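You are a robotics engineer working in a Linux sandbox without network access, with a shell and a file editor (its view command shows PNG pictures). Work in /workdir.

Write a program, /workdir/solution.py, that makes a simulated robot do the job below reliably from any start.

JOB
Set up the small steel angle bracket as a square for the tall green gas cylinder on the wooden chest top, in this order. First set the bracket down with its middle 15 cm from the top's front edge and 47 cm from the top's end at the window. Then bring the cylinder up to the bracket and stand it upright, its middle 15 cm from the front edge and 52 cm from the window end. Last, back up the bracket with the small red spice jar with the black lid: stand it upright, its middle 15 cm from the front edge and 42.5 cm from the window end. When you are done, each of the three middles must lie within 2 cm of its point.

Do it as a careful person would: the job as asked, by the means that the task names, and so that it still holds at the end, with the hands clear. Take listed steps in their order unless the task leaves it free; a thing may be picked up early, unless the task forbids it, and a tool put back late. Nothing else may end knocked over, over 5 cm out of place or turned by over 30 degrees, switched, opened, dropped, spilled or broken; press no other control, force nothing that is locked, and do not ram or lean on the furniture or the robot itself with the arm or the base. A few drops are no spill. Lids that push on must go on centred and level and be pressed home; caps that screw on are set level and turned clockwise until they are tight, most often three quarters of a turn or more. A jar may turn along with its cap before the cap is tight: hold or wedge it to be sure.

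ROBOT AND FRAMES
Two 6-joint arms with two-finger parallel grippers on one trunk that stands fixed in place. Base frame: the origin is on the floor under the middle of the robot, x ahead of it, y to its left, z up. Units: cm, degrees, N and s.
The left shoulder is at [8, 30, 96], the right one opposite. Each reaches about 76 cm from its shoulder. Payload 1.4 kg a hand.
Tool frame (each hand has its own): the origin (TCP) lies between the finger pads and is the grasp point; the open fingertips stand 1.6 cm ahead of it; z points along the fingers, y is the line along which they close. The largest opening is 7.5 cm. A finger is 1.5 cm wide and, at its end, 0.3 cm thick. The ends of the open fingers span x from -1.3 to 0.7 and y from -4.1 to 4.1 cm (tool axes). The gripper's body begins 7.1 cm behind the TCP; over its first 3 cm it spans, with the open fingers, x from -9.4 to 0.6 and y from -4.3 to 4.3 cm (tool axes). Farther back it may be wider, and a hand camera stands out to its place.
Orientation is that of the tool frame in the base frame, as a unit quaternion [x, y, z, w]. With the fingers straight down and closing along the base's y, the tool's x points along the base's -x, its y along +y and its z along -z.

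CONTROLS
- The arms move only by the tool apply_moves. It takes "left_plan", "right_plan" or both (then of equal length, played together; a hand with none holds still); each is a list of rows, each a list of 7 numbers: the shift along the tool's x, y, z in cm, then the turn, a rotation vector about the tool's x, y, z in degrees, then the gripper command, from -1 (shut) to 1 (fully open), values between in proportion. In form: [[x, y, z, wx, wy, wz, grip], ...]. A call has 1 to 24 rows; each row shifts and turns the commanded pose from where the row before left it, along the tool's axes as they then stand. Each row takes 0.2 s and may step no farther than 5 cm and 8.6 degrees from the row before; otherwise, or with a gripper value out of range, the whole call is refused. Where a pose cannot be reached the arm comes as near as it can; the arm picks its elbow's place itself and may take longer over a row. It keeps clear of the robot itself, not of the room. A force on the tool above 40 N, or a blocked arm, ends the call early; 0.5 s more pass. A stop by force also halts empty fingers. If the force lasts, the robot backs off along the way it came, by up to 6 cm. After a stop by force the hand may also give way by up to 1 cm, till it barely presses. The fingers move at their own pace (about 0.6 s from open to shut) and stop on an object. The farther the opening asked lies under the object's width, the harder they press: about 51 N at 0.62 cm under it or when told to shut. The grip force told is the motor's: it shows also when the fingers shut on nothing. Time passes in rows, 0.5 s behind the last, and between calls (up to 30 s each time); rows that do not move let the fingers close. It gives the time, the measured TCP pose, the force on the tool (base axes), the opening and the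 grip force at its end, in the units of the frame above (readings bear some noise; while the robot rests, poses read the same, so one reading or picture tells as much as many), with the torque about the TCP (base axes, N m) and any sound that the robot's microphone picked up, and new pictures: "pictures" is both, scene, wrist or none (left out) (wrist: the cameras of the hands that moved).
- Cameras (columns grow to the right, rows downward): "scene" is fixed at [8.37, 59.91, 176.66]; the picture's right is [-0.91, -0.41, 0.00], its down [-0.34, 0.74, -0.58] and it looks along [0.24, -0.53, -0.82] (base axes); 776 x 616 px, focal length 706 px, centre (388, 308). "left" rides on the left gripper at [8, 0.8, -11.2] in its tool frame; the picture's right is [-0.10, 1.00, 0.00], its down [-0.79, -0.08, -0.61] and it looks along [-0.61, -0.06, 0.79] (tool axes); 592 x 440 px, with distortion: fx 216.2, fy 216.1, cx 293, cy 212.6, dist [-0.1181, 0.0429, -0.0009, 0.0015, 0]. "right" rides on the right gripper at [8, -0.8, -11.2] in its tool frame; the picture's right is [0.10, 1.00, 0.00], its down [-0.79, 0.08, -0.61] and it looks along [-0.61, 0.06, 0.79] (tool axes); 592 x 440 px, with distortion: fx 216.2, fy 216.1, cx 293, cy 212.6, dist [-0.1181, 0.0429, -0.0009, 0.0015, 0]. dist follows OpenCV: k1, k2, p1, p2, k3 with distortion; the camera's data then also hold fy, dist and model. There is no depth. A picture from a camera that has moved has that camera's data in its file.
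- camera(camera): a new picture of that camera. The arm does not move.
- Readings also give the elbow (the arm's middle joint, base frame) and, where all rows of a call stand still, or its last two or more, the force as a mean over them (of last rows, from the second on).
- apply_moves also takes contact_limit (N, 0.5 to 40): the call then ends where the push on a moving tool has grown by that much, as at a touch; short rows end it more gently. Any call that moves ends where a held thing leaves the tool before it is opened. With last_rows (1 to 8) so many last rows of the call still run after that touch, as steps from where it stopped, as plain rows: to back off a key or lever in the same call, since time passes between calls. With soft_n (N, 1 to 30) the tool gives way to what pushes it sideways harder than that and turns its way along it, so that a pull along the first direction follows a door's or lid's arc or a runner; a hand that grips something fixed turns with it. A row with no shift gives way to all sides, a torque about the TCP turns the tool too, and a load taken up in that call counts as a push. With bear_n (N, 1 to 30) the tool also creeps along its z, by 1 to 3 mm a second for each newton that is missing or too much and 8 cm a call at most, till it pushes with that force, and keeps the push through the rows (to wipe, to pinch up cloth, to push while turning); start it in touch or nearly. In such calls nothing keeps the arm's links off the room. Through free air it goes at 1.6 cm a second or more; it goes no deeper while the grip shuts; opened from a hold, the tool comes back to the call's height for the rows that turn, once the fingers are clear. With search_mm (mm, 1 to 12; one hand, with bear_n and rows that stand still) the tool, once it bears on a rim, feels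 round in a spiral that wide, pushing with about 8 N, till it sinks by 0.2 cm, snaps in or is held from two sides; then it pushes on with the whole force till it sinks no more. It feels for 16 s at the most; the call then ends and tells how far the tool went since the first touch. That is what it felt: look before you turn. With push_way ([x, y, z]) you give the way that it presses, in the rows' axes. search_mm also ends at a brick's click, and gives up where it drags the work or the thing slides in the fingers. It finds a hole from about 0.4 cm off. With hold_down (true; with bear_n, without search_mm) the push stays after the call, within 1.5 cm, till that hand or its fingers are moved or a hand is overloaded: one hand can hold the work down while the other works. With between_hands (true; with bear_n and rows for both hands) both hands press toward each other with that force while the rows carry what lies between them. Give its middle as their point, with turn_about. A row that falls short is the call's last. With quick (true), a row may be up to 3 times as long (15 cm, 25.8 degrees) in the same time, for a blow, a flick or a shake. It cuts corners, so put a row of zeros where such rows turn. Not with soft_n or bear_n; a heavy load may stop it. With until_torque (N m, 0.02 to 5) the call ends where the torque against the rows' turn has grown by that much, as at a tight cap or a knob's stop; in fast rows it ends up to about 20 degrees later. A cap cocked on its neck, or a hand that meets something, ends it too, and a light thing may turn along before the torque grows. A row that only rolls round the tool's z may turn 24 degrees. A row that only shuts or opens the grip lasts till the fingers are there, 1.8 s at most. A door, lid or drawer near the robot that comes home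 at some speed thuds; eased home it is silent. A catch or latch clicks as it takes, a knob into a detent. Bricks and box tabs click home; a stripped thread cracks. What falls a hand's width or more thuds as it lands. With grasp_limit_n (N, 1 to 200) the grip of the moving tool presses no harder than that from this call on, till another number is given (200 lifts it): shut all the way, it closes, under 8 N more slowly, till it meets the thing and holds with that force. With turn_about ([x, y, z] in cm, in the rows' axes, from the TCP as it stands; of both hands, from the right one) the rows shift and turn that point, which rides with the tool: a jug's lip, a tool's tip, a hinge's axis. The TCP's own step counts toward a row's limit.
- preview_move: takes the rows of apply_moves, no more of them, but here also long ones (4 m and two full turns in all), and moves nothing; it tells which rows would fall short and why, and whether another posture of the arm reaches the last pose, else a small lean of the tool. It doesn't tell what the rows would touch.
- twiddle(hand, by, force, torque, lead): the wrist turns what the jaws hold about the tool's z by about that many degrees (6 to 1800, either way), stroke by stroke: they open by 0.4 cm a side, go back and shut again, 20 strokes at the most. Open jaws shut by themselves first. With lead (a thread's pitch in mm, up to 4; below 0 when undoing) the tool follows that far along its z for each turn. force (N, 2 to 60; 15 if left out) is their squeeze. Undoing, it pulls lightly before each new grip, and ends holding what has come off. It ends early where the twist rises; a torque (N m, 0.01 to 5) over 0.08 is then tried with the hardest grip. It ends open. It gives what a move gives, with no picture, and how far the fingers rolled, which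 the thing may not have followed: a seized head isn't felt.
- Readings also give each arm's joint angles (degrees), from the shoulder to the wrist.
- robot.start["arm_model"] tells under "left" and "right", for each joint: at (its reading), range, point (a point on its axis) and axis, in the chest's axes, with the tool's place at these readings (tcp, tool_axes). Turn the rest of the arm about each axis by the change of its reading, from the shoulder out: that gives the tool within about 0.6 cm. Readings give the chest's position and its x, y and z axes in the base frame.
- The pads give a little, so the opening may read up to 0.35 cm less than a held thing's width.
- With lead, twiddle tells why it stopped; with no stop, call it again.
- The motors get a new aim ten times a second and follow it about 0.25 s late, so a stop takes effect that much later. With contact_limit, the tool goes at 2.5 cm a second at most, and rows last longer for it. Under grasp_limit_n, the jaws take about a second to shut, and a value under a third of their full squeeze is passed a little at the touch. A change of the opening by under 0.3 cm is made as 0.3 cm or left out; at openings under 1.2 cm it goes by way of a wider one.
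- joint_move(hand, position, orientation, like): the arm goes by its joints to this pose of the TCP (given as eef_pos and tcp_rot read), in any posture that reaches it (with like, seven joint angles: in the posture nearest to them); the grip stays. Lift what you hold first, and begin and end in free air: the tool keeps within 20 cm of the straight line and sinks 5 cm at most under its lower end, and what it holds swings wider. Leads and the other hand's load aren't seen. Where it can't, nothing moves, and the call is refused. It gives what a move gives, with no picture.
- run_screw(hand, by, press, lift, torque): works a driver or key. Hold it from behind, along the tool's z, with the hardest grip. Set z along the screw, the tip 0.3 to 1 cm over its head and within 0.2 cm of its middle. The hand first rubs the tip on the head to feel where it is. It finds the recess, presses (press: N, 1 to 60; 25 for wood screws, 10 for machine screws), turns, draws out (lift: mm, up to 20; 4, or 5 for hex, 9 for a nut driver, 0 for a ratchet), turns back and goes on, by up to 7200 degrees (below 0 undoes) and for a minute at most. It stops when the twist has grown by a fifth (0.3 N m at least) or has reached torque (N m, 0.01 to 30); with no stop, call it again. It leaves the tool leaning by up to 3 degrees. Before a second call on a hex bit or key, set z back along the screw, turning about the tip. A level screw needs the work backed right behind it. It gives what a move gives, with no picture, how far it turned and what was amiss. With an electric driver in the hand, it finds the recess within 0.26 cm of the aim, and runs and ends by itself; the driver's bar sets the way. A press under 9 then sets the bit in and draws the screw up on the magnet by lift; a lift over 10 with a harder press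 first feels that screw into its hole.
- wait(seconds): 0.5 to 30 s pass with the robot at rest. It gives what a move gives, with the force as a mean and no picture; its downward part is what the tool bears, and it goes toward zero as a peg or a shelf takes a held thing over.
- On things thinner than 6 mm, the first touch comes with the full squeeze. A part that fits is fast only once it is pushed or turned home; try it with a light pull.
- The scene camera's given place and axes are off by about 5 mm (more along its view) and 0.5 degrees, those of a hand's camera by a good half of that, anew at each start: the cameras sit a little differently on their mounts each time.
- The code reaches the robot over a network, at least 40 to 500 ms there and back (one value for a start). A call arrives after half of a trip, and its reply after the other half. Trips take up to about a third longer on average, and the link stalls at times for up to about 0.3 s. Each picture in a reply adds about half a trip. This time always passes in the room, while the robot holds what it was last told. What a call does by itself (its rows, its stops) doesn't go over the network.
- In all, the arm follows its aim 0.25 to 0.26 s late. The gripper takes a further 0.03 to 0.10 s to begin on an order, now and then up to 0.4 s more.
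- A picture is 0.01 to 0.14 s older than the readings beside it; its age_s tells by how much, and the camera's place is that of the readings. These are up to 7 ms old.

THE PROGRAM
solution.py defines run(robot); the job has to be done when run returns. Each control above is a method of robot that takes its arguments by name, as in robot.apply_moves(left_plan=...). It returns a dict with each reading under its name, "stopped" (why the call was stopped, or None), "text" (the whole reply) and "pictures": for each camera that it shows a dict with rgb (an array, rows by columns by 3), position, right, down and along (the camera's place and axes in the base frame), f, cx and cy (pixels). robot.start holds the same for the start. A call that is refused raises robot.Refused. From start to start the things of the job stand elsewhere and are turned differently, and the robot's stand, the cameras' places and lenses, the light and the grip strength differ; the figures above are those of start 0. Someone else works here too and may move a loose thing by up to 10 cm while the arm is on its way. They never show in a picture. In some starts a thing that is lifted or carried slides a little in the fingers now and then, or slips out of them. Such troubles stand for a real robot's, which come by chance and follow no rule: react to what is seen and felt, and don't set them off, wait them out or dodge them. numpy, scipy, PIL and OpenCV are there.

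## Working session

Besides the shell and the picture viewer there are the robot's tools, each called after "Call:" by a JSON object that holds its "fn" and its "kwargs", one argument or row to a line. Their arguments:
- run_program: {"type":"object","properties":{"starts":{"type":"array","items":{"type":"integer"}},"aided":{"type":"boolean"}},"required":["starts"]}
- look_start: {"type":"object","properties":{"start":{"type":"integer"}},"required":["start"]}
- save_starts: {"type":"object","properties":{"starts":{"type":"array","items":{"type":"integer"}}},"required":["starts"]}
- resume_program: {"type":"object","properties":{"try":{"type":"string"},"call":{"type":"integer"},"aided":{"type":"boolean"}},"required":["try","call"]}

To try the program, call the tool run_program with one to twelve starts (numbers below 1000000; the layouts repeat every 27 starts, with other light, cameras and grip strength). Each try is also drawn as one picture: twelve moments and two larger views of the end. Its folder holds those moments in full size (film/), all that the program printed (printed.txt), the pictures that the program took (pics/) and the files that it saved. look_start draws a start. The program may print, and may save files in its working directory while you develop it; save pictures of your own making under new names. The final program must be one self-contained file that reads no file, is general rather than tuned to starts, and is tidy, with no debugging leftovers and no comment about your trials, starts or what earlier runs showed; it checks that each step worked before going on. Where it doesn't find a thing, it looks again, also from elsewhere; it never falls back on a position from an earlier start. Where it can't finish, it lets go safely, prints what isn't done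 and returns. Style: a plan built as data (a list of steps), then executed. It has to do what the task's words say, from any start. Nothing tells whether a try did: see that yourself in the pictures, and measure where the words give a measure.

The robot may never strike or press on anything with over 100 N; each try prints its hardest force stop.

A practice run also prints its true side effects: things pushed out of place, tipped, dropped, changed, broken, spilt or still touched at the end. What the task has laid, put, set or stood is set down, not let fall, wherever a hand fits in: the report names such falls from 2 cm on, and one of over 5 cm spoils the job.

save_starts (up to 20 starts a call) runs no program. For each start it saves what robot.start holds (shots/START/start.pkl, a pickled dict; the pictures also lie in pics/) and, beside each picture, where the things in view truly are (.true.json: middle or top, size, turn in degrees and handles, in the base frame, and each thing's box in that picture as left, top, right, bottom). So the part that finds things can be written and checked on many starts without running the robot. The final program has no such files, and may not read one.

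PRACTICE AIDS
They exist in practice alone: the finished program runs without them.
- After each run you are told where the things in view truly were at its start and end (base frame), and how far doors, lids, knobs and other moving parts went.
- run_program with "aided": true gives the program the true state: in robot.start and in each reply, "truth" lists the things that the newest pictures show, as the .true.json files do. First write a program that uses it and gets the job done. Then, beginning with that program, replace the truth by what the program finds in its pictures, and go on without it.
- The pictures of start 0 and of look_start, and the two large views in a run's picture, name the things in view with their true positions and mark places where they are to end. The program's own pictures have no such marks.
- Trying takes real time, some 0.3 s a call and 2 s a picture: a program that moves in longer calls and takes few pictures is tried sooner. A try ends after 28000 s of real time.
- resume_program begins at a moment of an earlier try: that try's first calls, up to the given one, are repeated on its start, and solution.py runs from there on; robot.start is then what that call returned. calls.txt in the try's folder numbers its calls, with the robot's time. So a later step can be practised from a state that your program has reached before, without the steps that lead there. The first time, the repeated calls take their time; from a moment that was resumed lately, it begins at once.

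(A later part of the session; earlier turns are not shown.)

```bash
cd /workdir/dev; cat src/5_plan.py src/6_work.py
```

```text
# ---------------------------------------------------------------- planning

@dataclass(frozen=True)
class Handling:
    """How a thing is taken."""
    spot: tuple       # the point of the thing that comes between the pads
    pad: tuple        # where that point lies in the tool frame
    tilts: tuple      # leans of the fingers, the best first
    grips: tuple      # (heading from the thing's x or None for any, width, opening), the best first


HANDLING = {
    CYLINDER: Handling((0, 0, 2.3), (-0.4, 0, -0.4), (60, 70, 50), ((None, 5.7, 7.5),)),
    JAR: Handling((0, 0, 1.7), (-0.3, 0, 0.0), (50, 60, 40, 30), ((None, 4.4, 7.0), (None, 4.4, 6.0))),
    BRACKET: Handling((-1.4, 0, 0.5), (-0.25, 0, 0.6), (35, 25, 45, 15),
                      ((90, 0.2, 2.2), (-90, 0.2, 2.2), (0, 2.0, 3.8), (180, 2.0, 3.8))),
}
SWINGS = (0, -15, 15, -30, 30, -45, 45, -60, 60)
STAND_OFF = 9.0
CARRY_HEIGHT = 1.5
RELEASE_PLAY = 1.6
FREE_DETOURS = box((0, -6, -12), (0, -8, 8), (0, 6, 12))
LEVEL_DETOURS = box((0, -3, 3, -6, 6, 10), (0, -4, 4), (0,))


def backed(pose, distance):
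    return pose @ frame((0, 0, -distance))


def raised(pose, height):
    return nudged(pose, height * UP)


@dataclass(frozen=True)
class Grasp:
    """A way to take a thing: the hand, where the thing is to sit in it, and the opening."""
    side: str
    hold: np.ndarray
    width: float
    opening: float

    def tool(self, thing_pose):
        return thing_pose @ inverse(self.hold)


class Planner:
    """Finds grasps and ways that the arms can reach and that touch nothing."""

    def __init__(self, sight):
        self.sight = sight

    def gaps(self, points, ignored):
        """How far the points keep from the top, the wall behind it and each thing."""
        front = self.sight.top.corner[0]
        beside = np.maximum(front - points[:, 0], 0)
        over = points[:, 2] - TOP_Z
        return [np.where(beside > 0, np.hypot(beside, np.maximum(over, 0)), over).min(),
                front + TOP_DEPTH - points[:, 0].max(),
                *(gap(points, *other) for other in self.sight.others(ignored).items())]

    def room(self, arm, poses, opening, ignored=None, hold=None, seed=None):
        """The gaps at each tool pose, or None where the arm cannot follow.

        With a hold, the ignored thing rides in the hand and has to stay over the top.
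        """
        hand, joints, rows = np.concatenate(hand_pieces(opening)), seed, []
        for pose in poses:
            joints = arm.solve(pose, joints)
            if joints is None or arm.slack(joints) < 4:
                return None
            row = self.gaps(np.concatenate([placed(pose, hand), *arm.links(joints)]), ignored)
            if hold is not None:
                cargo = np.concatenate(body(ignored, pose @ hold))
                row += [cargo[:, 0].min() - self.sight.top.corner[0], *self.gaps(cargo, ignored)[1:]]
            rows.append(row)
        return np.array(rows)

    def route(self, arm, start, end, opening, cargo=None, hold=None, margin=1.5):
        """Waypoints to the end that keep the margin, or as much of it as both ends leave."""
        ends = self.room(arm, [start, end], opening, cargo, hold, arm.joints)
        if ends is None:
            ends = self.room(arm, [end], opening, cargo, hold, arm.joints)
        if ends is None:
            return None
        least = np.minimum(margin, ends.min(0) - 0.2)
        middle = nudged(start, *(part / 2 for part in difference(start, end)))
        shifts = sorted(LEVEL_DETOURS if cargo else FREE_DETOURS, key=np.linalg.norm)[1:]
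        ways = [[end]] + [[nudged(pose, shift) for pose in vias] + [end]
                          for shift in shifts for vias in ([middle], [end], [start], [start, end])]
        for way in ways:
            poses = [pose for leg in zip([start] + way, way) for pose in between(*leg, 1.5, 8)]
            room = self.room(arm, poses, opening, cargo, hold, arm.joints)
            if room is not None and (room >= least).all():
                return way
        return None

    def offers(self, shape):
        """All ways to take a thing where it stands, each with how awkward it is."""
        handling, pose, rated = HANDLING[shape], self.sight.poses[shape], []
        for side, arm in self.sight.arms.items():
            reach = pose[:3, 3] - arm.points[0]
            for rank, (turn, width, opening) in enumerate(handling.grips):
                swings = SWINGS if turn is None else [wrapped(bearing(pose[:3, 0]) + turn - bearing(reach))]
                for swing, (tilt_rank, tilt) in itertools.product(swings, enumerate(handling.tilts)):
                    tool = tool_pose(placed(pose, np.array(handling.spot)), bearing(reach) + swing, tilt)
                    hold = frame(handling.pad) @ inverse(tool) @ pose
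                    cost = abs(swing) / 20 + tilt_rank + rank / 4 + abs(reach[1]) / 5
                    if abs(swing) < 80:
                        rated.append((cost, Grasp(side, hold, width, opening)))
        return rated

    def entry(self, arm, shape, tool, opening):
        """The least gap to the other things as the hand comes to a pose or leaves it."""
        poses = [backed(tool, distance) for distance in np.linspace(0, STAND_OFF, 5)]
        room = self.room(arm, poses, opening, shape)
        return -np.inf if room is None else room[:, 1:].min()

    def rest_pose(self, shape, spot, yaw):
        """A thing standing at the spot, or a little beside it where a neighbour is very near."""
        def room(pose):
            points = np.concatenate(body(shape, pose))
            return min([0.9, *(gap(points, *other) for other in self.sight.others(shape).items())])

        shifts = sorted(box((0,), np.arange(-0.8, 0.81, 0.1), (0,)), key=np.linalg.norm)
        best = max((nudged(standing(shape, spot, yaw), shift) for shift in shifts), key=room)
        return best if room(best) > 0.2 else None

    def landing(self, shape, grasp, spot):
        """The pose in which a thing that is held like this can be set down at the spot, or None."""
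        arm = self.sight.arms[grasp.side]
        natural = bearing(spot - arm.points[0, :2]) if shape.round else 0
        closing = grasp.tool(standing(shape, spot))[:3, 1]
        for margin, swing in itertools.product((0.8, 0.2), SWINGS):
            pose = self.rest_pose(shape, spot, natural + swing + 90 - bearing(closing))
            if pose is not None and self.entry(arm, shape, grasp.tool(pose), grasp.width + RELEASE_PLAY) > margin:
                return pose
        return None

    def carry_route(self, shape, grasp, start, end):
        """The tool's waypoints that take a thing low over the top from one pose to another."""
        start, end = (raised(grasp.tool(pose), CARRY_HEIGHT) for pose in (start, end))
        return self.route(self.sight.arms[grasp.side], start, end, grasp.width, shape, grasp.hold)

    def grasp(self, shape, spot):
        """The best Grasp with which the thing can be taken and brought to the spot, or None."""
        pose, rated = self.sight.poses[shape], []
        for cost, grasp in self.offers(shape):
            room = self.entry(self.sight.arms[grasp.side], shape, grasp.tool(pose), grasp.opening)
            if room > 0.15:
                rated.append((cost + 4 * max(0, 1.2 - room), grasp))
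        for _, grasp in sorted(rated, key=lambda offer: offer[0])[:12]:
            end = self.landing(shape, grasp, spot)
            if end is not None and self.carry_route(shape, grasp, pose, end):
                return grasp
        return None

    def spots_aside(self, shape, goals):
        """Spots near a thing that are well clear of the goals and the other things."""
        here = self.sight.poses[shape][:2, 3]
        taken = [*goals, *(pose[:2, 3] for pose in self.sight.others(shape).values())]
        spots = [self.sight.top.point(x, y) for x in (8, 12, 16, 20) for y in range(15, 90, 3)]
        spots = [spot for spot in spots if np.linalg.norm(taken - spot, axis=1).min() > 9]
        return sorted(spots, key=lambda spot: np.linalg.norm(spot - here))[:5]
# ---------------------------------------------------------------- the work

@dataclass(frozen=True)
class Step:
    """Stand a thing with its middle so far from the top's front edge and its window end."""
    shape: Shape
    from_front: float
    from_window: float


PLAN = [
    Step(BRACKET, from_front=15, from_window=47),
    Step(CYLINDER, from_front=15, from_window=52),
    Step(JAR, from_front=15, from_window=42.5),
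]
TOLERANCE = 1.5
MOST_ROUNDS = 24

OUTWARD = {"left": 1, "right": -1}
LOOKOUTS = (("right", 40, 15), ("left", 62, -15), ("right", 22, 0), ("left", 80, 0))
FREE_PACE, CARRY_PACE, FINE_PACE = 3.0, 1.0, 0.6   # cm a row


def rest_pose(side, spread=32):
    """Where a hand waits, clear of the top and out of the scene camera's way."""
    return tool_pose((22, OUTWARD[side] * spread, 102), -OUTWARD[side] * 10, 28)


def apart(first, second):
    """The distance and the angle between two poses."""
    return tuple(np.linalg.norm(part) for part in difference(first, second))


class Worker:
    """Moves the hands, looks, and checks each move."""

    def __init__(self, robot):
        self.robot = robot
        self.arms = {side: Arm(side, robot.start) for side in OUTWARD}
        self.sight = Sight(self.arms)
        self.planner = Planner(self.sight)
        self.engaged = None   # the arm whose fingers are at a thing
        self.resting = set()

    # ------------------------------------------------------------ single moves

    def send(self, plans, **options):
        try:
            reply = self.robot.apply_moves(**{f"{arm.side}_plan": rows for arm, rows in plans.items()},
                                           **options)
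        except self.robot.Refused as refusal:
            raise Trouble(f"a move was refused: {refusal}") from refusal
        for arm in self.arms.values():
            arm.read(reply)
        return reply

    def hold_still(self, arms, rows=1, **options):
        return self.send({arm: [[0.0] * 6 + [arm.grip]] * rows for arm in arms}, **options)

    def set_opening(self, arm, opening):
        arm.grip = float(np.clip(2 * opening / FULL_OPENING - 1, -1, 1))
        self.hold_still([arm], rows=4)

    def move(self, arm, waypoints, pace):
        """Takes the tool through true poses, in straight lines."""
        here, joints, rows = arm.reading, arm.joints, []
        for waypoint in waypoints:
            joints = arm.solve(waypoint, joints)
            if joints is None:
                raise Trouble(f"the {arm.side} hand cannot reach its aim")
            aim = arm.chain(joints)[0]
            for pose in between(here, aim, pace, 2.5 * pace) + [aim]:
                step, here = inverse(here) @ pose, pose
                rows.append([*step[:3, 3].tolist(), *turn_of(step).tolist(), arm.grip])
        self.resting.discard(arm)
        for first in range(0, len(rows), 24):
            stopped = self.send({arm: rows[first:first + 24]})["stopped"]
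            if stopped:
                raise Trouble(f"the {arm.side} hand was stopped: {stopped}")

    def travel(self, arm, pose):
        """Takes an empty hand to a pose, around whatever is in the way."""
        way = self.planner.route(arm, arm.pose, pose, arm.opening)
        if way is None:
            raise Trouble(f"the {arm.side} hand has no free way")
        self.move(arm, way, FREE_PACE)

    def rest(self, *arms):
        for arm in arms:
            if arm not in self.resting:
                self.travel(arm, rest_pose(arm.side))
                self.resting.add(arm)

    # ------------------------------------------------------------ looking

    def look(self, *arms):
        pictures = self.hold_still(arms, pictures="both")["pictures"]
        overview = len(self.resting) == len(self.arms)
        self.sight.look(pictures, (CYLINDER, JAR, BRACKET, KNOB) if overview else (CYLINDER, JAR, BRACKET))

    def prepare(self):
        """Draws the hands back, finds the top and fits the cameras."""
        for arm in self.arms.values():
            self.move(arm, [nudged(arm.pose, (-4, 0, 9), (0, -8, 0))], FREE_PACE)
        for spread in (32, 42, 24):
            for arm in self.arms.values():
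                self.move(arm, [rest_pose(arm.side, spread)], FREE_PACE)
            pictures = self.hold_still(self.arms.values(), pictures="both")["pictures"]
            if self.sight.find_top(pictures["scene"]):
                break
        else:
            raise Trouble("the chest top is not in sight")
        for side in self.arms:
            self.sight.fit_mount(side, pictures[side])
        self.resting.update(self.arms.values())

    def survey(self, shapes):
        """Looks for the things from the rest poses, and from nearer while one is missing."""
        self.rest(*self.arms.values())
        self.look(*self.arms.values())
        missing = set(shapes) - self.sight.seen
        for side, from_window, heading in LOOKOUTS:
            arm = self.arms[side]
            lookout = tool_pose((*self.sight.top.point(2, from_window), TOP_Z + 15), heading, 45)
            if missing and self.planner.entry(arm, None, lookout, arm.opening) > 2:
                self.travel(arm, lookout)
                self.look(arm)
                missing -= self.sight.seen
                self.rest(arm)
        if missing:
            raise Trouble("not in sight: " + ", ".join(shape.name for shape in missing))

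    # ------------------------------------------------------------ handling

    def approach(self, arm, shape, grasp):
        """Closes in on a thing by stages, with a look before each."""
        aim = self.sight.poses[shape]
        self.set_opening(arm, grasp.opening)
        self.travel(arm, backed(grasp.tool(aim), STAND_OFF))
        for distance in (5.0, 0, 0, 0, 0):
            self.look(arm)
            if shape not in self.sight.seen:
                raise Trouble(f"the {shape.name} is out of sight")
            shift, turn = apart(aim, self.sight.poses[shape])
            if shift > 1.2 or turn > 25:
                raise Trouble(f"the {shape.name} is not where it was")
            tool = backed(grasp.tool(self.sight.poses[shape]), distance)
            if distance == 0 and apart(arm.pose, tool)[0] < 0.3:
                return
            self.engaged = arm
            self.move(arm, [tool], CARRY_PACE)
        raise Trouble(f"the {arm.side} hand does not settle at the {shape.name}")

    def grip(self, arm, shape, grasp):
        offset = (inverse(arm.pose) @ self.sight.poses[shape] - grasp.hold)[:3, 3]
        self.set_opening(arm, 0)
        if abs(arm.opening - grasp.width) > 0.6:
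            raise Trouble(f"the fingers missed the {shape.name}")
        arm.held, arm.hold = shape, nudged(grasp.hold, offset * (1, 0, 1))

    def check_hold(self, arm, grasp):
        """Looks at the held thing; gives the grasp as it is now."""
        self.look(arm)
        if arm.held not in self.sight.seen or abs(arm.opening - grasp.width) > 0.6:
            raise Trouble(f"the {arm.held.name} has left the fingers")
        return replace(grasp, hold=arm.hold)

    def carry(self, arm, shape, grasp, spot):
        """Lifts the held thing a little and brings it over the spot; gives its pose there."""
        self.move(arm, [raised(arm.pose, CARRY_HEIGHT)], FINE_PACE)
        for _ in range(14):
            now = self.check_hold(arm, grasp)
            here, end = self.sight.poses[shape], self.planner.landing(shape, now, spot)
            if end is None:
                raise Trouble(f"there is no room for the {shape.name}")
            if np.linalg.norm((here - end)[:2, 3]) < 0.3 and apart(here, end)[1] < 4:
                return end
            below = standing(shape, here[:2, 3], bearing(here[:3, 0]))
            way = self.planner.carry_route(shape, now, below, end)
            if way is None:
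                raise Trouble(f"there is no free way for the {shape.name}")
            lifted = raised(now.tool(below), CARRY_HEIGHT)
            low = underside(shape, here) < CARRY_HEIGHT / 2
            self.move(arm, [lifted if low else between(lifted, way[0], 9, 40)[0]], CARRY_PACE)
        raise Trouble(f"the {shape.name} does not settle over its spot")

    def set_down(self, arm, shape, grasp, end):
        """Lowers the held thing until it stands on the top."""
        for _ in range(3):
            self.move(arm, [raised(end @ inverse(arm.hold), -0.25)], FINE_PACE)
            self.check_hold(arm, grasp)
            if underside(shape, self.sight.poses[shape]) < 0.25:
                return
        raise Trouble(f"the {shape.name} does not come down")

    def let_go(self):
        """Opens the fingers that are at a thing, with the thing on the top, and draws them out."""
        arm = self.engaged
        if arm is None:
            return
        if arm.held:
            shape, pose = arm.held, arm.pose @ arm.hold
            if underside(shape, pose) > 0.25:
                self.move(arm, [raised(arm.pose, -underside(shape, pose))], FINE_PACE)
            self.sight.poses[shape] = standing(shape, pose[:2, 3], bearing(pose[:3, 0]))
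            arm.held = None
        if arm.grip == -1:
            self.set_opening(arm, arm.opening + RELEASE_PLAY)
        self.engaged = None
        self.move(arm, [backed(arm.pose, STAND_OFF)], CARRY_PACE)

    def bring(self, shape, spot, grasp):
        arm = self.arms[grasp.side]
        try:
            self.approach(arm, shape, grasp)
            self.grip(arm, shape, grasp)
            self.set_down(arm, shape, grasp, self.carry(arm, shape, grasp, spot))
        finally:
            self.let_go()

    # ------------------------------------------------------------ the plan

    def goal(self, step):
        return self.sight.top.point(step.from_front, step.from_window)

    def miss(self, step):
        """How far a step's thing was last seen from its point."""
        if step.shape not in self.sight.poses:
            return np.inf
        return np.linalg.norm(self.sight.poses[step.shape][:2, 3] - self.goal(step))

    def open_steps(self, plan):
        """The first step that does not hold, and all after it."""
        return list(itertools.dropwhile(lambda step: self.miss(step) <= TOLERANCE, plan))

    def advance(self, plan):
        """Does the first open step, or first clears away a later thing that forestalls or blocks it."""
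        step, *later = self.open_steps(plan)
        early = [other.shape for other in reversed(later) if self.miss(other) < 2 * TOLERANCE]
        moves = [] if early else [(step.shape, self.goal(step))]
        ends = np.array([self.goal(step), self.sight.poses[step.shape][:2, 3]])

        def nearness(shape):
            return np.linalg.norm(ends - self.sight.poses[shape][:2, 3], axis=1).min()

        for shape in early or sorted((other.shape for other in later), key=nearness):
            moves += [(shape, spot) for spot in self.planner.spots_aside(shape, map(self.goal, plan))]
        for shape, spot in moves:
            grasp = self.planner.grasp(shape, spot)
            if grasp:
                return self.bring(shape, spot, grasp)
        raise Trouble(f"the {step.shape.name} cannot be brought to its point")

    def execute(self, plan):
        """Works through the plan, checking all of it after each move; gives the open steps."""
        self.prepare()
        for _ in range(MOST_ROUNDS):
            try:
                self.survey([step.shape for step in plan])
                if not self.open_steps(plan):
                    break
                self.advance(plan)
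            except Trouble as trouble:
                print(f"Trying again: {trouble}.")
        return self.open_steps(plan)


def run(robot):
    try:
        undone = Worker(robot).execute(PLAN)
    except Trouble as trouble:
        print(f"Stopping: {trouble}.")
        undone = PLAN
    for step in undone:
        print(f"Not done: the {step.shape.name} at {step.from_front} cm from the front edge "
              f"and {step.from_window} cm from the window end.")
    if not undone:
        print("Done: the bracket, the cylinder and the jar stand at their points.")
```

```bash
cd /workdir/dev; cat devlog.py common.py build.py ed.py lag.py; ls ../runs | tail -20; ls ../runs/007_start3 ../runs/007_start0; ls ../runs/007_start0/pics | head -80
```

```text
import pickle as _pickle, traceback as _tb, time as _time
_NAMES={CYLINDER:'soda gas cylinder',JAR:'paprika jar',BRACKET:'angle bracket',KNOB:'spare wooden knob'}
_run=run
def run(robot):
    log=[('start',{},robot.start)]; out=open('trace.txt','w'); truth={}
    def note(r):
        for t in r.get('truth') or []: truth[t['name']]=t
    note(robot.start)
    def f(v): return '['+' '.join(f'{x:.2f}' for x in np.ravel(v))+']'
    class R:
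        start=robot.start; Refused=robot.Refused
        def apply_moves(s,**k):
            r=robot.apply_moves(**k); log.append(('apply_moves',k,r)); note(r)
            fr=[x.name for x in _tb.extract_stack()[:-1] if x.name not in ('send','run','execute','<module>','hold_still','_look')][-2:]
            for side in ('left','right'):
                if side+'_plan' in k:
                    print(f"#{len(log)-1} t{r['t']} {'.'.join(fr)} {side[0]} n{len(k[side+'_plan'])} p{r[side+'_eef_pos']} F{r[side+'_contact_force']} w{r[side+'_width']} g{r[side+'_grasp_force']} {r['stopped'] or ''} {[(a,r[a]) for a in r if 'reach' in a or 'sound' in a or 'heard' in a] or ''}",file=out,flush=True)
            return r
    look0=Sight.look
    def _look(self,pictures,shapes):
        look0(self,pictures,shapes); s='     '
        for side,a in self.arms.items():
            if side in pictures:
                d=difference(a.reading,a.pose); s+=f' {side[0]}err{f(d[0])}{f(d[1])}'
                if a.held: s+=f' hold{f(a.hold[:3,3])} lean{lean(self.poses[a.held]):.1f} under{underside(a.held,self.poses[a.held]):.2f}'
        s+='\n     '
        off=self.top.corner-(np.array(truth['canning chest top']['top'])-(17,51,0)) if truth else None
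        fresh={t['name'] for t in log[-1][2].get('truth') or []}
        for sh in shapes:
            nm=_NAMES[sh]; s+=' '+nm.split()[-1][:4]+('' if sh in self.seen else '?')
            if sh not in self.poses: s+='LOST'; continue
            p=self.poses[sh]
            if nm in fresh:
                t=truth[nm]; s+=f" e{f(p[:3,3]-off-t['centre'])}"+(f" y{wrapped(bearing(p[:3,0])-t['yaw']):.0f}" if sh is BRACKET else '')+(f" TILT{t['tilt']}" if t['tilt'] else '')
                if sh is not KNOB: s+=f" @{t['centre']}"
            else: s+=' '+f(p[:3,3]-self.top.corner)+(f" y{bearing(p[:3,0]):.0f}" if sh is BRACKET else '')
        print(s,file=out,flush=True)
    Sight.look=_look
    try: _run(R())
    finally:
        Sight.look=look0
        out.close()
        small=[(a,k,dict(r,pictures={c:{x:y for x,y in p.items() if x!='rgb'} for c,p in (r.get('pictures') or {}).items()})) for a,k,r in log]
        with open('log.pkl','wb') as fh: _pickle.dump(small,fh)
import json,pickle,os,sys
import numpy as np, cv2
def load(s):
    d=pickle.load(open(f'/workdir/shots/{s}/start.pkl','rb'))
    T={}
    for c in ('scene','left','right'):
        for t in json.load(open(f'/workdir/shots/{s}/pics/000_{c}.true.json'))['things']: T.setdefault(t['name'],t)
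    return d,T
def project(p,P):
    P=np.asarray(P,float)-p['position']
    x=P@p['right'];y=P@p['down'];z=P@p['along']
    x=x/z;y=y/z
    if 'dist' in p:
        k1,k2,p1,p2,k3=p['dist'];r2=x*x+y*y
        rad=1+k1*r2+k2*r2**2+k3*r2**3
        x,y=x*rad+2*p1*x*y+p2*(r2+2*x*x),y*rad+p1*(r2+2*y*y)+2*p2*x*y
    return np.stack([p['f']*x+p['cx'],p.get('fy',p['f'])*y+p['cy']],-1)
def rectify(p,x0,x1,y0,y1,z,ppc):
    xs=x1-np.arange(int((x1-x0)*ppc))/ppc; ys=y1-np.arange(int((y1-y0)*ppc))/ppc
    X,Y=np.meshgrid(xs,ys,indexing='ij')
    uv=project(p,np.stack([X,Y,np.full_like(X,z)],-1)).astype(np.float32)
    return cv2.remap(p['rgb'],uv[...,0],uv[...,1],cv2.INTER_CUBIC)
def ring(c,r,z,n=48):
    a=np.linspace(0,2*np.pi,n); return np.c_[c[0]+r*np.cos(a),c[1]+r*np.sin(a),np.full(n,z)]
def seg(a,b,n=60): return np.linspace(a,b,n)
def true_curves(T):
    C=[]
    cx,cy,z=T['canning chest top']['top']
    P=[[cx-17,cy-51,z],[cx-17,cy+51,z],[cx+20,cy+51,z],[cx+20,cy-51,z]]
    for i in range(4): C.append(seg(P[i],P[(i+1)%4],200))
    if 'soda gas cylinder' in T:
        c=T['soda gas cylinder']['centre']; z0=c[2]-9.7
        C+=[ring(c,2.9,z0),ring(c,2.9,z0+15),ring(c,0.9,z0+19.4)]
    if 'paprika jar' in T:
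        c=T['paprika jar']['centre']; z0=c[2]-3.75
        C+=[ring(c,2.2,z0),ring(c,2.1,z0+7.5)]
    if 'angle bracket' in T:
        t=T['angle bracket'];c=np.array(t['centre']);a=np.radians(t['yaw']);R=np.array([[np.cos(a),-np.sin(a),0],[np.sin(a),np.cos(a),0],[0,0,1]])
        L=np.array([[1.5,1,-1.5],[-1.5,1,-1.5],[-1.5,1,1.5],[-1.5,-1,1.5],[-1.5,-1,-1.5],[1.5,-1,-1.5],[1.5,1,-1.5]])
        C.append(L@R.T+c)
    return C
def overlay(p,C,k=1,col=(0,255,255),im=None):
    if im is None: im=cv2.resize(p['rgb'][...,::-1],None,fx=k,fy=k,interpolation=cv2.INTER_CUBIC).copy()
    for c in C:
        Q=np.asarray(c)-p['position']; z=Q@p['along']
        ok=(z>0.45*np.linalg.norm(Q,axis=1))
        uv=(project(p,c)+0.5)*k-0.5
        for i in range(len(c)-1):
            if ok[i] and ok[i+1]: cv2.line(im,tuple(np.round(uv[i]*16).astype(int)),tuple(np.round(uv[i+1]*16).astype(int)),col,1,cv2.LINE_AA,4)
    return im
def runlog(name):
    L=pickle.load(open(f'/workdir/runs/{name}/log.pkl','rb')); T={}; out=[]
    for tag,r in L:
        T=dict(T)
        for t in r.get('truth') or []: T[t['name']]=t
        out.append((tag,r,T))
    return out
def trylog(name):
    L=pickle.load(open(f'/workdir/runs/{name}/log.pkl','rb'))
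    for i,(a,k,r) in enumerate(L):
        for c,p in r['pictures'].items(): p['rgb']=cv2.imread(f'/workdir/runs/{name}/pics/{i:03d}_{c}.png')[...,::-1].copy()
    return L
import glob,sys
parts=[open(f).read().strip('\n') for f in sorted(glob.glob('/workdir/dev/src/[0-9]*.py'))]
text='\n\n\n'.join(parts)+'\n'
open('/workdir/dev/sol.py','w').write(text)
if len(sys.argv)>1:
    extra=''.join('\n\n'+open(f).read() for f in sys.argv[1:] if f!='final')
    open('/workdir/solution.py','w').write(text+extra)
print(len(text.splitlines()),'lines')
def sub(f,a,b):
    f='/workdir/dev/src/'+f; s=open(f).read(); assert s.count(a)==1,(f,a,s.count(a)); open(f,'w').write(s.replace(a,b))
import sys,pickle
from sol import *
np.set_printoptions(precision=2,suppress=True,linewidth=220,sign=' ')
def series(name,side):
    L=pickle.load(open(f'/workdir/runs/{name}/log.pkl','rb')); arm=Arm(side,L[0][2]); 
    def rd(r):
        p=frame(r[side+'_eef_pos']); p[:3,:3]=Rotation.from_quat(r[side+'_tcp_rot']).as_matrix(); return p
    cmd=rd(L[0][2]); out=[]; prev=arm.joints.copy(); pq=prev
    for i,(a,k,r) in enumerate(L[1:],1):
        rows=k.get(side+'_plan'); arm.read(r)
        if not rows: continue
        for row in rows: cmd=cmd@frame(row[:3],row[3:6])
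        if r['stopped']: cmd=rd(r)
        # lag relative to the reported pose
        q=arm.solve(cmd@inverse(rd(r))@arm.reading,arm.joints)
        out.append(dict(i=i,dq=arm.joints-prev,lag=q-arm.joints,q=arm.joints.copy(),qc=q,dqc=q-pq,cart=cmd[:3,3]-rd(r)[:3,3],w=r[side+'_width'],g=r[side+'_grasp_force'],F=np.array(r[side+'_contact_force']),still=not np.any(np.array(rows)[:,:6]),model=difference(arm.reading,rd(r)),stopped=r['stopped']))
        prev=arm.joints.copy(); pq=q
    return out,arm
if __name__=='__main__':
    for side in sys.argv[2:]:
        S,arm=series(sys.argv[1],side)
        for s in S[:75]:
            if s['still'] and np.abs(s['dq']).max()<0.15: continue
            print(f"{s['i']:3d} dq",np.round(s['dq'],1),'lag',s['lag'],'cart',s['cart'],'w',s['w'],'F',s['F'])
        print(S[-1]['model'])
003_start3
004_start0
004_start14
004_start17
004_start2
004_start24
004_start34
004_start38
004_start9
005_start0
005_start3
006_start0
006_start3
007_start0
007_start3
../runs/007_start0:
calls.txt
film
film.png
log.pkl
pics
printed.txt
solution.py
trace.txt

../runs/007_start3:
calls.txt
film
film.png
log.pkl
pics
printed.txt
solution.py
trace.txt
000_left.json
000_left.png
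000_right.json
000_right.png
000_scene.json
000_scene.png
006_left.json
006_left.png
006_right.json
006_right.png
006_scene.json
006_scene.png
007_left.json
007_left.png
007_right.json
007_right.png
007_scene.json
007_scene.png
011_right.json
011_right.png
011_scene.json
011_scene.png
013_right.json
013_right.png
013_scene.json
013_scene.png
015_right.json
015_right.png
015_scene.json
015_scene.png
018_right.json
018_right.png
018_scene.json
018_scene.png
020_right.json
020_right.png
020_scene.json
020_scene.png
022_right.json
022_right.png
022_scene.json
022_scene.png
024_right.json
024_right.png
024_scene.json
024_scene.png
026_right.json
026_right.png
026_scene.json
026_scene.png
031_left.json
031_left.png
031_right.json
031_right.png
031_scene.json
031_scene.png
034_left.json
034_left.png
034_scene.json
034_scene.png
036_left.json
036_left.png
036_scene.json
036_scene.png
038_left.json
038_left.png
038_scene.json
038_scene.png
041_left.json
041_left.png
041_scene.json
041_scene.png
043_left.json
043_left.png
043_scene.json
043_scene.png
045_left.json
045_left.png
045_scene.json
045_scene.png
```

```bash
cd /workdir/runs; cat 007_start0/trace.txt | cut -c1-260; cat 007_start0/printed.txt; head -30 007_start0/calls.txt
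```

```text
#1 t1.6 prepare.move l n5 p[26.5, 30.01, 97.14] F[-1.0, -0.7, -2.0] w7.5 g0.0  
#2 t3.2 prepare.move r n5 p[25.96, -24.63, 97.08] F[0.6, -0.2, -2.2] w7.5 g0.1  
#3 t4.8 prepare.move l n5 p[22.25, 32.04, 102.52] F[-0.2, -1.2, 1.1] w7.5 g0.0  
#4 t6.4 prepare.move r n5 p[22.27, -31.95, 102.5] F[2.1, -0.4, 1.7] w7.5 g0.0  
#5 t7.2 _run_code.prepare l n1 p[22.25, 32.05, 102.51] F[1.0, -1.0, 0.4] w7.5 g0.0  
#5 t7.2 _run_code.prepare r n1 p[22.27, -31.95, 102.5] F[1.9, 1.1, 0.6] w7.5 g0.1  
#6 t8.3 survey.look l n1 p[22.24, 32.05, 102.51] F[1.2, 0.3, 0.9] w7.5 g0.1  
#6 t8.3 survey.look r n1 p[22.27, -31.95, 102.49] F[2.1, 0.4, 1.7] w7.5 g0.0  
      lerr[-1.36 0.80 0.54][1.53 -2.21 -0.73] rerr[-0.99 0.41 -0.29][-1.01 0.42 2.25]
      cyli e[-0.06 -0.05 0.00] @[44.1, 12.8, 98.2] jar e[0.02 -0.30 0.05] @[44.7, -17.5, 92.2] brac e[0.02 -0.22 0.00] y-2 @[42.0, -10.2, 90.0] knob e[0.01 -0.25 0.00]
#7 t11.8 approach.set_opening r n4 p[22.15, -31.9, 102.52] F[-0.5, -0.6, 0.5] w2.25 g0.1  
#8 t14.5 travel.move r n10 p[35.82, -11.58, 98.19] F[-2.7, -2.7, -2.4] w2.25 g0.0  
#9 t15.3 approach.look r n1 p[35.82, -11.58, 98.19] F[-1.9, -2.5, -1.8] w2.25 g0.1  
      rerr[-1.01 -0.04 -0.23][-2.30 0.74 1.97]
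      cyli e[-0.04 -0.09 0.00] @[44.1, 12.8, 98.2] jar e[0.02 -0.26 0.05] @[44.7, -17.5, 92.2] brac e[0.11 -0.16 0.00] y-1 @[42.0, -10.2, 90.0]
#10 t17.5 approach.move r n6 p[39.02, -10.97, 95.76] F[-0.4, 1.2, 1.4] w2.25 g0.1  
#11 t18.3 approach.look r n1 p[39.02, -10.97, 95.75] F[-0.1, -0.4, 0.8] w2.25 g0.1  
      rerr[-1.07 0.07 -0.23][-2.38 0.76 2.26]
      cyli e[-0.05 -0.06 0.00] @[44.1, 12.8, 98.2] jar e[0.06 -0.20 0.05] @[44.7, -17.5, 92.2] brac e[0.16 -0.12 0.00] y-2 @[42.0, -10.2, 90.0]
#12 t20.6 approach.move r n7 p[41.68, -11.34, 91.17] F[0.0, 0.8, 2.6] w2.25 g0.0  
#13 t21.4 approach.look r n1 p[41.68, -11.34, 91.16] F[-0.1, -0.5, 1.6] w2.25 g0.1  
      rerr[-1.06 0.13 -0.23][-2.30 0.71 2.41]
      cyli e[-0.06 -0.07 0.00] @[44.1, 12.8, 98.2] jar e[-0.10 -0.14 0.05] @[44.7, -17.5, 92.2] brac e[0.30 -0.08 0.00] y-1 @[42.0, -10.2, 90.0]
#14 t23.3 grip.set_opening r n4 p[41.66, -11.31, 91.16] F[-1.1, 0.6, 2.4] w0.17 g51.1  
#15 t24.7 carry.move r n4 p[41.39, -11.46, 91.62] F[-2.2, -1.1, -1.4] w0.17 g51.1  
#16 t25.5 check_hold.look r n1 p[41.4, -11.46, 91.63] F[-0.9, -0.4, -2.5] w0.17 g51.0  
      rerr[-1.07 0.06 -0.27][-2.30 0.81 2.25] hold[0.03 1.40 0.93] lean5.4 under0.44
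      cyli e[-0.04 -0.07 0.00] @[44.1, 12.8, 98.2] jar e[-0.09 -0.13 0.05] @[44.7, -17.5, 92.2] brac e[0.16 -0.11 0.15] y0 TILT1 @[41.7, -10.4, 90.4]
#17 t27.3 carry.move r n4 p[41.5, -11.41, 92.65] F[1.6, 2.3, -0.7] w0.17 g50.9  
#18 t28.1 check_hold.look r n1 p[41.5, -11.41, 92.65] F[3.6, 1.1, -0.3] w0.17 g50.9  
      rerr[-1.02 -0.02 -0.34][-2.48 0.83 1.82] hold[-0.00 1.40 0.97] lean0.9 under1.56
      cyli e[-0.05 -0.03 0.00] @[44.1, 12.8, 98.2] jar e[0.01 -0.12 0.05] @[44.7, -17.5, 92.2] brac e[0.11 -0.04 0.18] y-0 TILT4 @[42.0, -10.5, 91.4]
#19 t31.0 carry.move r n10 p[47.29, -5.05, 93.16] F[-2.6, -3.1, -1.3] w0.17 g51.1  
#20 t31.8 check_hold.look r n1 p[47.29, -5.05, 93.16] F[-3.3, -3.5, -1.3] w0.17 g51.2  
      rerr[-0.98 -0.09 -0.30][-2.67 0.74 1.78] hold[-0.02 1.40 1.00] lean0.6 under2.10
      cyli e[-0.06 -0.04 0.00] @[44.1, 12.8, 98.2] jar e[-0.06 -0.20 0.05] @[44.7, -17.5, 92.2] brac e[0.16 -0.14 0.12] y0 TILT5 @[47.8, -4.1, 92.0]
#21 t33.7 set_down.move r n5 p[47.48, -4.68, 91.32] F[0.0, -0.2, 2.4] w0.17 g50.8  
#22 t34.5 check_hold.look r n1 p[47.47, -4.68, 91.32] F[-0.3, -0.8, 1.9] w0.17 g51.1  
      rerr[-0.93 -0.15 -0.30][-2.70 0.68 1.70] hold[-0.01 1.40 1.01] lean0.5 under0.25
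      cyli e[-0.06 -0.05 0.00] @[44.1, 12.8, 98.2] jar e[-0.26 -0.04 0.05] @[44.7, -17.5, 92.2] brac e[0.14 -0.08 0.17] y0 TILT5 @[48.0, -3.8, 90.1]
#23 t35.8 set_down.move r n2 p[47.47, -4.7, 91.24] F[-0.2, -0.3, 3.3] w0.17 g51.4  
#24 t36.6 check_hold.look r n1 p[47.47, -4.7, 91.24] F[0.7, -0.5, 3.1] w0.17 g51.2  
      rerr[-0.98 -0.09 -0.28][-2.71 0.71 1.93] hold[0.01 1.40 0.98] lean0.6 under0.21
      cyli e[0.03 0.08 0.00] @[44.1, 12.8, 98.2] jar e[-0.21 -0.00 0.05] @[44.7, -17.5, 92.2] brac e[0.13 -0.07 0.12] y0 TILT5 @[48.0, -3.8, 90.1]
#25 t38.5 let_go.set_opening r n4 p[47.47, -4.68, 91.1] F[-0.2, 0.3, 1.5] w1.76 g0.1  
#26 t41.3 let_go.move r n11 p[41.54, -4.7, 96.45] F[1.8, 0.2, -2.7] w1.76 g0.0  
#27 t44.5 travel.move r n13 p[23.09, -32.38, 102.16] F[0.3, 0.9, -2.0] w1.76 g0.0  
#28 t45.3 survey.look l n1 p[22.19, 32.03, 102.4] F[0.1, 0.2, 0.7] w7.5 g0.1  
#28 t45.3 survey.look r n1 p[23.09, -32.38, 102.17] F[0.6, 0.6, -2.8] w1.76 g0.1  
      lerr[-1.41 0.80 0.48][1.57 -2.06 -0.78] rerr[-1.04 0.47 -0.29][-1.00 0.50 2.19]
      cyli e[-0.04 -0.07 0.00] @[44.1, 12.8, 98.2] jar e[0.01 -0.29 0.05] @[44.7, -17.5, 92.2] brac e[-0.00 -0.19 0.00] y-2 @[48.1, -3.7, 90.0] knob e[-0.00 -0.24 0.00]
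#29 t47.5 approach.set_opening l n4 p[22.19, 32.02, 102.4] F[0.7, -0.4, -0.5] w7.5 g0.1  
#30 t50.0 travel.move l n9 p[37.24, 15.82, 103.67] F[0.7, 1.0, 2.2] w7.5 g0.0  
#31 t50.8 approach.look l n1 p[37.24, 15.82, 103.67] F[0.4, 2.1, 0.7] w7.5 g0.1  
      lerr[-1.57 0.40 0.84][0.41 -2.57 0.03]
      cyli e[0.00 -0.12 0.00] @[44.1, 12.8, 98.2] jar e[-0.04 -0.30 0.05] @[44.7, -17.5, 92.2] brac e[0.20 -0.29 0.00] y-9 @[48.1, -3.7, 90.0]
#32 t52.9 approach.move l n6 p[40.49, 14.57, 100.93] F[-3.6, 0.8, -2.0] w7.5 g0.1  
#33 t53.7 approach.look l n1 p[40.49, 14.57, 100.94] F[-3.0, -0.5, -1.8] w7.5 g0.0  
      lerr[-1.61 0.40 0.78][0.62 -2.41 -0.15]
      cyli e[0.06 0.06 0.00] @[44.1, 12.8, 98.2] jar e[0.05 -0.23 0.05] @[44.7, -17.5, 92.2] brac e[0.26 -0.13 0.00] y-11 @[48.1, -3.7, 90.0]
#34 t56.0 approach.move l n7 p[44.94, 12.82, 99.39] F[-3.4, 0.5, -1.3] w7.5 g0.1  
#35 t56.8 approach.look l n1 p[44.95, 12.83, 99.4] F[-3.9, 0.6, -1.1] w7.5 g0.0  
      lerr[-1.63 0.36 0.82][0.60 -2.41 -0.20]
      cyli e[-0.00 0.00 0.00] @[44.1, 12.8, 98.2] jar e[-0.01 -0.28 0.05] @[44.7, -17.5, 92.2] brac e[0.30 -0.22 0.00] y-13 @[48.1, -3.7, 90.0]
#36 t58.7 grip.set_opening l n4 p[45.03, 12.82, 99.41] F[-1.4, 1.2, 0.0] w5.69 g51.0  
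#37 t60.1 carry.move l n4 p[44.57, 12.98, 99.48] F[-2.2, 0.2, -5.8] w5.69 g51.4  
#38 t60.9 check_hold.look l n1 p[44.58, 13.01, 99.46] F[-1.6, 1.0, -4.1] w5.69 g50.8  
      lerr[-1.65 0.36 0.75][0.73 -2.25 -0.07] hold[1.83 0.00 0.81] lean1.9 under-0.02
      cyli e[-0.05 -0.03 0.06] @[43.7, 13.0, 98.2] jar e[0.01 -0.30 0.05] @[44.7, -17.5, 92.2] brac e[0.29 -0.33 0.00] y-13 @[48.1, -3.7, 90.0]
#39 t62.4 carry.move l n3 p[44.35, 13.06, 99.51] F[1.2, -0.6, -6.7] w5.69 g50.8  
#40 t63.2 check_hold.look l n1 p[44.34, 13.07, 99.51] F[0.9, 0.1, -6.0] w5.69 g51.4  
      lerr[-1.63 0.36 0.69][0.75 -2.17 -0.16] hold[1.82 0.00 0.83] lean1.8 under-0.03
      cyli e[0.05 -0.03 0.04] @[43.4, 13.1, 98.2] jar e[-0.01 -0.29 0.05] @[44.7, -17.5, 92.2] brac e[0.26 -0.29 0.00] y-12 @[48.1, -3.7, 90.0]
#41 t64.8 carry.move l n3 p[43.59, 13.46, 99.57] F[1.6, -0.9, -6.0] w5.69 g50.8  
#42 t65.6 check_hold.look l n1 p[43.58, 13.46, 99.57] F[1.7, -1.0, -6.0] w5.69 g50.5  
      lerr[-1.65 0.41 0.64][0.86 -2.05 -0.11] hold[1.81 0.00 0.83] lean3.2 under-0.04
      cyli e[0.04 0.01 0.09] TILT1 @[42.6, 13.5, 98.2] jar e[0.04 -0.31 0.05] @[44.7, -17.5, 92.2] brac e[0.25 -0.11 0.00] y-13 @[48.1, -3.7, 90.0]
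#43 t67.1 carry.move l n3 p[43.02, 13.66, 100.59] F[3.5, -1.6, -4.5] w5.69 g51.2  
#44 t67.9 check_hold.look l n1 p[43.02, 13.66, 100.58] F[3.4, -1.5, -4.9] w5.69 g50.7  
      lerr[-1.65 0.45 0.70][0.93 -2.11 0.01] hold[1.81 -0.00 0.83] lean1.7 under1.03
      cyli e[-0.00 0.00 0.10] TILT1 @[42.1, 13.7, 99.2] jar e[0.03 -0.29 0.05] @[44.7, -17.5, 92.2] brac e[0.27 -0.25 0.00] y-12 @[48.1, -3.7, 90.0]
#45 t70.5 carry.move l n8 p[45.5, 8.25, 101.28] F[-4.0, 2.6, -8.1] w5.69 g51.0  
#46 t71.2 check_hold.look l n1 p[45.5, 8.25, 101.29] F[-5.0, 2.0, -8.0] w5.69 g50.6  
      lerr[-1.68 0.52 0.66][0.96 -1.93 0.38] hold[1.81 -0.00 0.83] lean1.3 under1.76
      cyli e[-0.08 0.02 0.12] TILT2 @[44.7, 8.4, 99.9] jar e[0.08 -0.29 0.05] @[44.7, -17.5, 92.2] brac e[0.16 -0.25 0.00] y-5 @[48.1, -3.7, 90.0]
#47 t74.2 carry.move l n9 p[49.13, 1.15, 101.94] F[-4.9, 4.6, -9.8] w5.69 g50.6  
#48 t75.0 check_hold.look l n1 p[49.16, 1.18, 101.92] F[-4.2, 3.0, -7.4] w5.69 g50.9  
      lerr[-1.70 0.39 0.54][0.73 -2.09 -0.01] hold[1.81 -0.00 0.83] lean1.1 under2.29
      cyli e[-0.10 -0.05 0.04] TILT3 @[48.4, 1.3, 100.5] jar e[-0.12 -0.31 0.05] @[44.7, -17.5, 92.2] brac e[0.23 -0.46 0.00] y-65 @[48.1, -3.7, 90.0]
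#49 t76.3 carry.move l n2 p[49.11, 1.02, 101.54] F[-1.2, 1.2, -4.2] w5.69 g51.6  
#50 t77.1 check_hold.look l n1 p[49.11, 1.02, 101.53] F[-1.8, 0.6, -4.9] w5.69 g50.7  
      lerr[-1.65 0.49 0.60][0.81 -2.14 0.22] hold[1.78 0.00 0.87] lean1.2 under1.92
      cyli e[0.01 -0.04 0.08] TILT3 @[48.3, 1.2, 100.1] jar e[-0.05 -0.23 0.05] @[44.7, -17.5, 92.2] brac e[0.18 -0.31 0.00] y-53 @[48.1, -3.7, 90.0]
#51 t78.4 carry.move l n2 p[49.04, 1.01, 101.39] F[-0.6, 1.3, -5.5] w5.69 g51.2  
#52 t79.2 check_hold.look l n1 p[49.03, 1.01, 101.38] F[-0.2, 1.1, -4.5] w5.69 g50.9  
      lerr[-1.68 0.48 0.58][0.82 -2.06 0.12] hold[1.78 0.00 0.87] lean0.8 under1.80
      cyli e[0.05 0.04 0.14] TILT2 @[48.2, 1.1, 99.9] jar e[-0.05 -0.28 0.05] @[44.7, -17.5, 92.2] brac e[0.19 -0.35 0.00] y-53 @[48.1, -3.7, 90.0]
#53 t81.0 set_down.move l n5 p[48.93, 0.94, 99.69] F[-2.8, 2.3, -5.3] w5.69 g51.2  
#54 t81.8 check_hold.look l n1 p[48.93, 0.94, 99.7] F[-1.4, 0.2, -3.0] w5.69 g50.6  
      lerr[-1.65 0.40 0.59][0.75 -2.24 -0.06] hold[1.78 0.00 0.87] lean0.6 under0.10
      cyli e[0.04 -0.01 0.02] TILT2 @[48.1, 1.0, 98.3] jar e[-0.11 -0.04 0.05] @[44.7, -17.5, 92.2] brac e[0.36 -0.40 0.00] y-69 @[48.1, -3.7, 90.0]
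#55 t83.8 let_go.set_opening l n4 p[50.33, 0.07, 102.41] F[-0.5, -0.2, -2.1] w7.29 g0.0  
#56 t86.4 let_go.move l n10 p[44.17, 4.34, 107.64] F[2.9, -2.1, 1.5] w7.29 g0.1  
#57 t89.6 travel.move l n13 p[23.38, 31.37, 101.93] F[0.8, -0.4, 2.0] w7.29 g0.0  
#58 t90.4 survey.look l n1 p[23.38, 31.37, 101.93] F[1.0, -1.3, 2.5] w7.29 g0.0  
#58 t90.4 survey.look r n1 p[23.15, -32.39, 102.39] F[-0.4, 0.3, -1.2] w1.76 g0.1  
      lerr[-1.34 0.73 0.48][1.43 -2.21 -0.81] rerr[-1.06 0.48 -0.26][-0.96 0.52 2.13]
      cyli e[-0.02 -0.09 0.00] @[48.3, 0.8, 98.2] jar e[-0.02 -0.31 0.05] @[44.7, -17.5, 92.2] brac e[0.64 -0.74 0.00] y-79 @[48.1, -3.7, 90.0] knob e[-0.01 -0.36 0.00]
#59 t93.5 approach.set_opening r n4 p[23.06, -32.38, 102.44] F[-0.6, 1.5, -1.8] w6.95 g0.1  
#60 t95.7 travel.move r n8 p[37.73, -19.8, 100.1] F[-0.7, -1.2, 1.1] w6.95 g0.0  
#61 t96.5 approach.look r n1 p[37.72, -19.8, 100.09] F[-1.3, -1.5, -0.2] w6.95 g0.0  
      rerr[-0.98 0.14 -0.37][-2.39 0.15 1.61]
      cyli e[-0.07 -0.03 0.00] @[48.3, 0.8, 98.2] jar e[0.03 -0.18 0.05] @[44.7, -17.5, 92.2] brac e[0.03 -0.06 0.00] y-3 @[48.1, -3.7, 90.0]
#62 t99.4 approach.move r n6 p[40.9, -18.67, 97.35] F[-1.7, -1.5, 0.7] w6.95 g0.0  
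#63 t100.2 approach.look r n1 p[40.9, -18.67, 97.34] F[-0.1, -1.4, 0.9] w6.95 g0.0  
      rerr[-0.95 0.05 -0.32][-2.44 0.13 1.59]
      cyli e[-0.05 -0.02 0.00] @[48.3, 0.8, 98.2] jar e[0.01 -0.25 0.05] @[44.7, -17.5, 92.2] brac e[0.09 -0.11 0.00] y-11 @[48.1, -3.7, 90.0]
#64 t102.5 approach.move r n7 p[44.17, -17.39, 93.57] F[-3.8, -1.6, -0.7] w6.95 g0.0  
#65 t103.3 approach.look r n1 p[44.17, -17.39, 93.57] F[-2.8, -0.9, -1.5] w6.95 g0.0  
      rerr[-0.95 0.12 -0.39][-2.42 0.18 1.67]
      cyli e[-0.06 -0.08 0.00] @[48.3, 0.8, 98.2] jar e[-0.03 -0.17 0.05] @[44.7, -17.5, 92.2] brac? e[0.09 -0.11 0.00] y-11 @[48.1, -3.7, 90.0]
#66 t105.1 approach.move r n2 p[44.64, -17.3, 94.19] F[-2.4, -1.2, -1.4] w6.95 g0.2  
#67 t105.9 approach.look r n1 p[44.64, -17.3, 94.19] F[-2.1, -0.7, -0.4] w6.95 g0.1  
      rerr[-0.86 0.08 -0.35][-2.39 0.08 1.38]
      cyli e[-0.01 -0.14 0.00] @[48.3, 0.8, 98.2] jar e[-0.06 -0.24 0.05] @[44.7, -17.5, 92.2] brac? e[0.09 -0.11 0.00] y-11 @[48.1, -3.7, 90.0]
#68 t107.8 approach.move r n2 p[44.65, -17.34, 94.21] F[1.4, -0.6, -0.3] w6.95 g0.1  
#69 t108.6 approach.look r n1 p[44.65, -17.34, 94.22] F[0.3, 1.2, -0.8] w6.95 g0.1  
      rerr[-0.89 0.15 -0.34][-2.37 0.08 1.65]
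      cyli e[-0.01 -0.15 0.00] @[48.3, 0.8, 98.2] jar e[-0.02 -0.29 0.05] @[44.7, -17.5, 92.2] brac? e[0.09 -0.11 0.00] y-11 @[48.1, -3.7, 90.0]
#70 t111.2 grip.set_opening r n4 p[44.63, -17.29, 94.22] F[1.1, 0.6, 0.1] w4.3 g50.8  
#71 t112.6 carry.move r n4 p[44.14, -17.45, 94.69] F[-0.8, 0.5, -3.3] w4.3 g50.9  
#72 t113.4 check_hold.look r n1 p[44.15, -17.45, 94.7] F[0.6, 1.0, -3.2] w4.3 g51.5  
      rerr[-0.96 0.16 -0.47][-2.41 0.33 1.77] hold[1.27 0.00 0.96] lean1.4 under0.41
      cyli e[-0.05 -0.02 0.00] @[48.3, 0.8, 98.2] jar e[-0.02 -0.21 0.01] TILT2 @[44.1, -17.6, 92.7] brac? e[0.09 -0.11 0.00] y-11 @[48.1, -3.7, 90.0]
#73 t115.5 carry.move r n3 p[44.1, -17.46, 95.74] F[0.2, -0.4, -3.6] w4.3 g50.9  
#74 t116.3 check_hold.look r n1 p[44.1, -17.46, 95.75] F[0.7, 0.7, -2.6] w4.3 g51.1  
      rerr[-0.94 0.17 -0.42][-2.45 0.25 1.76] hold[1.26 0.00 0.97] lean0.3 under1.49
      cyli e[-0.07 -0.02 0.00] @[48.3, 0.8, 98.2] jar e[-0.01 -0.10 0.05] TILT1 @[44.1, -17.7, 93.7] brac? e[0.09 -0.11 0.00] y-11 @[48.1, -3.7, 90.0]
#75 t119.2 carry.move r n7 p[46.01, -13.01, 96.38] F[-3.8, -1.2, -1.5] w4.3 g51.0  
#76 t120.0 check_hold.look r n1 p[46.01, -13.01, 96.38] F[-3.1, -2.1, -1.8] w4.3 g51.2  
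      rerr[-0.86 0.07 -0.41][-2.56 0.02 1.53] hold[1.26 0.00 0.97] lean0.8 under2.09
      cyli e[-0.02 0.03 0.00] @[48.3, 0.8, 98.2] jar e[-0.04 -0.12 -0.03] @[46.1, -13.3, 94.4] brac? e[0.09 -0.11 0.00] y-11 @[48.1, -3.7, 90.0]
#77 t122.8 carry.move r n7 p[47.98, -8.05, 96.0] F[-2.9, -2.6, -0.6] w4.3 g51.3  
#78 t123.6 check_hold.look r n1 p[47.99, -8.04, 96.0] F[-3.6, -0.9, -1.8] w4.3 g51.6  
      rerr[-0.85 -0.01 -0.44][-2.72 -0.11 1.52] hold[1.26 0.00 0.97] lean0.4 under1.75
      cyli e[-0.04 0.07 0.00] @[48.3, 0.8, 98.2] jar e[-0.13 -0.11 0.01] @[48.2, -8.4, 94.0] brac? e[0.09 -0.11 0.00] y-11 @[48.1, -3.7, 90.0]
#79 t126.1 set_down.move r n5 p[48.03, -7.93, 94.5] F[0.5, 0.2, 1.9] w4.3 g50.5  
#80 t127.1 check_hold.look r n1 p[48.02, -7.93, 94.49] F[0.8, 0.2, 0.8] w4.3 g51.5  
      rerr[-0.84 0.02 -0.43][-2.65 -0.15 1.58] hold[1.26 0.00 0.97] lean0.4 under0.22
      cyli e[-0.02 0.04 0.00] @[48.3, 0.8, 98.2] jar e[-0.09 -0.11 -0.02] @[48.2, -8.3, 92.5] brac? e[0.09 -0.11 0.00] y-11 @[48.1, -3.7, 90.0]
#81 t129.7 let_go.set_opening r n4 p[48.04, -7.91, 94.47] F[-1.2, -0.8, 1.4] w5.9 g0.1  
#82 t132.3 let_go.move r n10 p[42.38, -10.87, 100.04] F[2.3, 1.1, 0.8] w5.9 g0.2  
#83 t135.1 travel.move r n11 p[22.99, -32.56, 102.12] F[0.5, 1.9, -0.8] w5.9 g0.1  
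#84 t135.9 survey.look l n1 p[23.28, 31.37, 101.81] F[0.5, 0.8, 0.7] w7.29 g0.0  
#84 t135.9 survey.look r n1 p[22.99, -32.56, 102.12] F[0.9, 2.0, -1.8] w5.9 g0.1  
      lerr[-1.36 0.77 0.47][1.51 -2.21 -0.80] rerr[-1.05 0.47 -0.24][-0.91 0.47 2.38]
      cyli e[-0.07 -0.03 0.00] @[48.3, 0.8, 98.2] jar e[0.06 -0.25 0.05] @[48.2, -8.3, 92.2] brac e[-0.04 -0.58 0.00] y-13 @[48.1, -3.7, 90.0] knob e[-0.01 -0.36 0.00]
Done: the bracket, the cylinder and the jar stand at their points.
1 1.6 s apply_moves
2 3.2 s apply_moves
3 4.8 s apply_moves
4 6.4 s apply_moves
5 7.2 s apply_moves
6 8.3 s apply_moves
7 11.8 s apply_moves
8 14.5 s apply_moves
9 15.3 s apply_moves
10 17.5 s apply_moves
11 18.3 s apply_moves
12 20.6 s apply_moves
13 21.4 s apply_moves
14 23.3 s apply_moves
15 24.7 s apply_moves
16 25.5 s apply_moves
17 27.3 s apply_moves
18 28.1 s apply_moves
19 31.0 s apply_moves
20 31.8 s apply_moves
21 33.7 s apply_moves
22 34.5 s apply_moves
23 35.8 s apply_moves
24 36.6 s apply_moves
25 38.5 s apply_moves
26 41.3 s apply_moves
27 44.5 s apply_moves
28 45.3 s apply_moves
29 47.5 s apply_moves
30 50.0 s apply_moves
```

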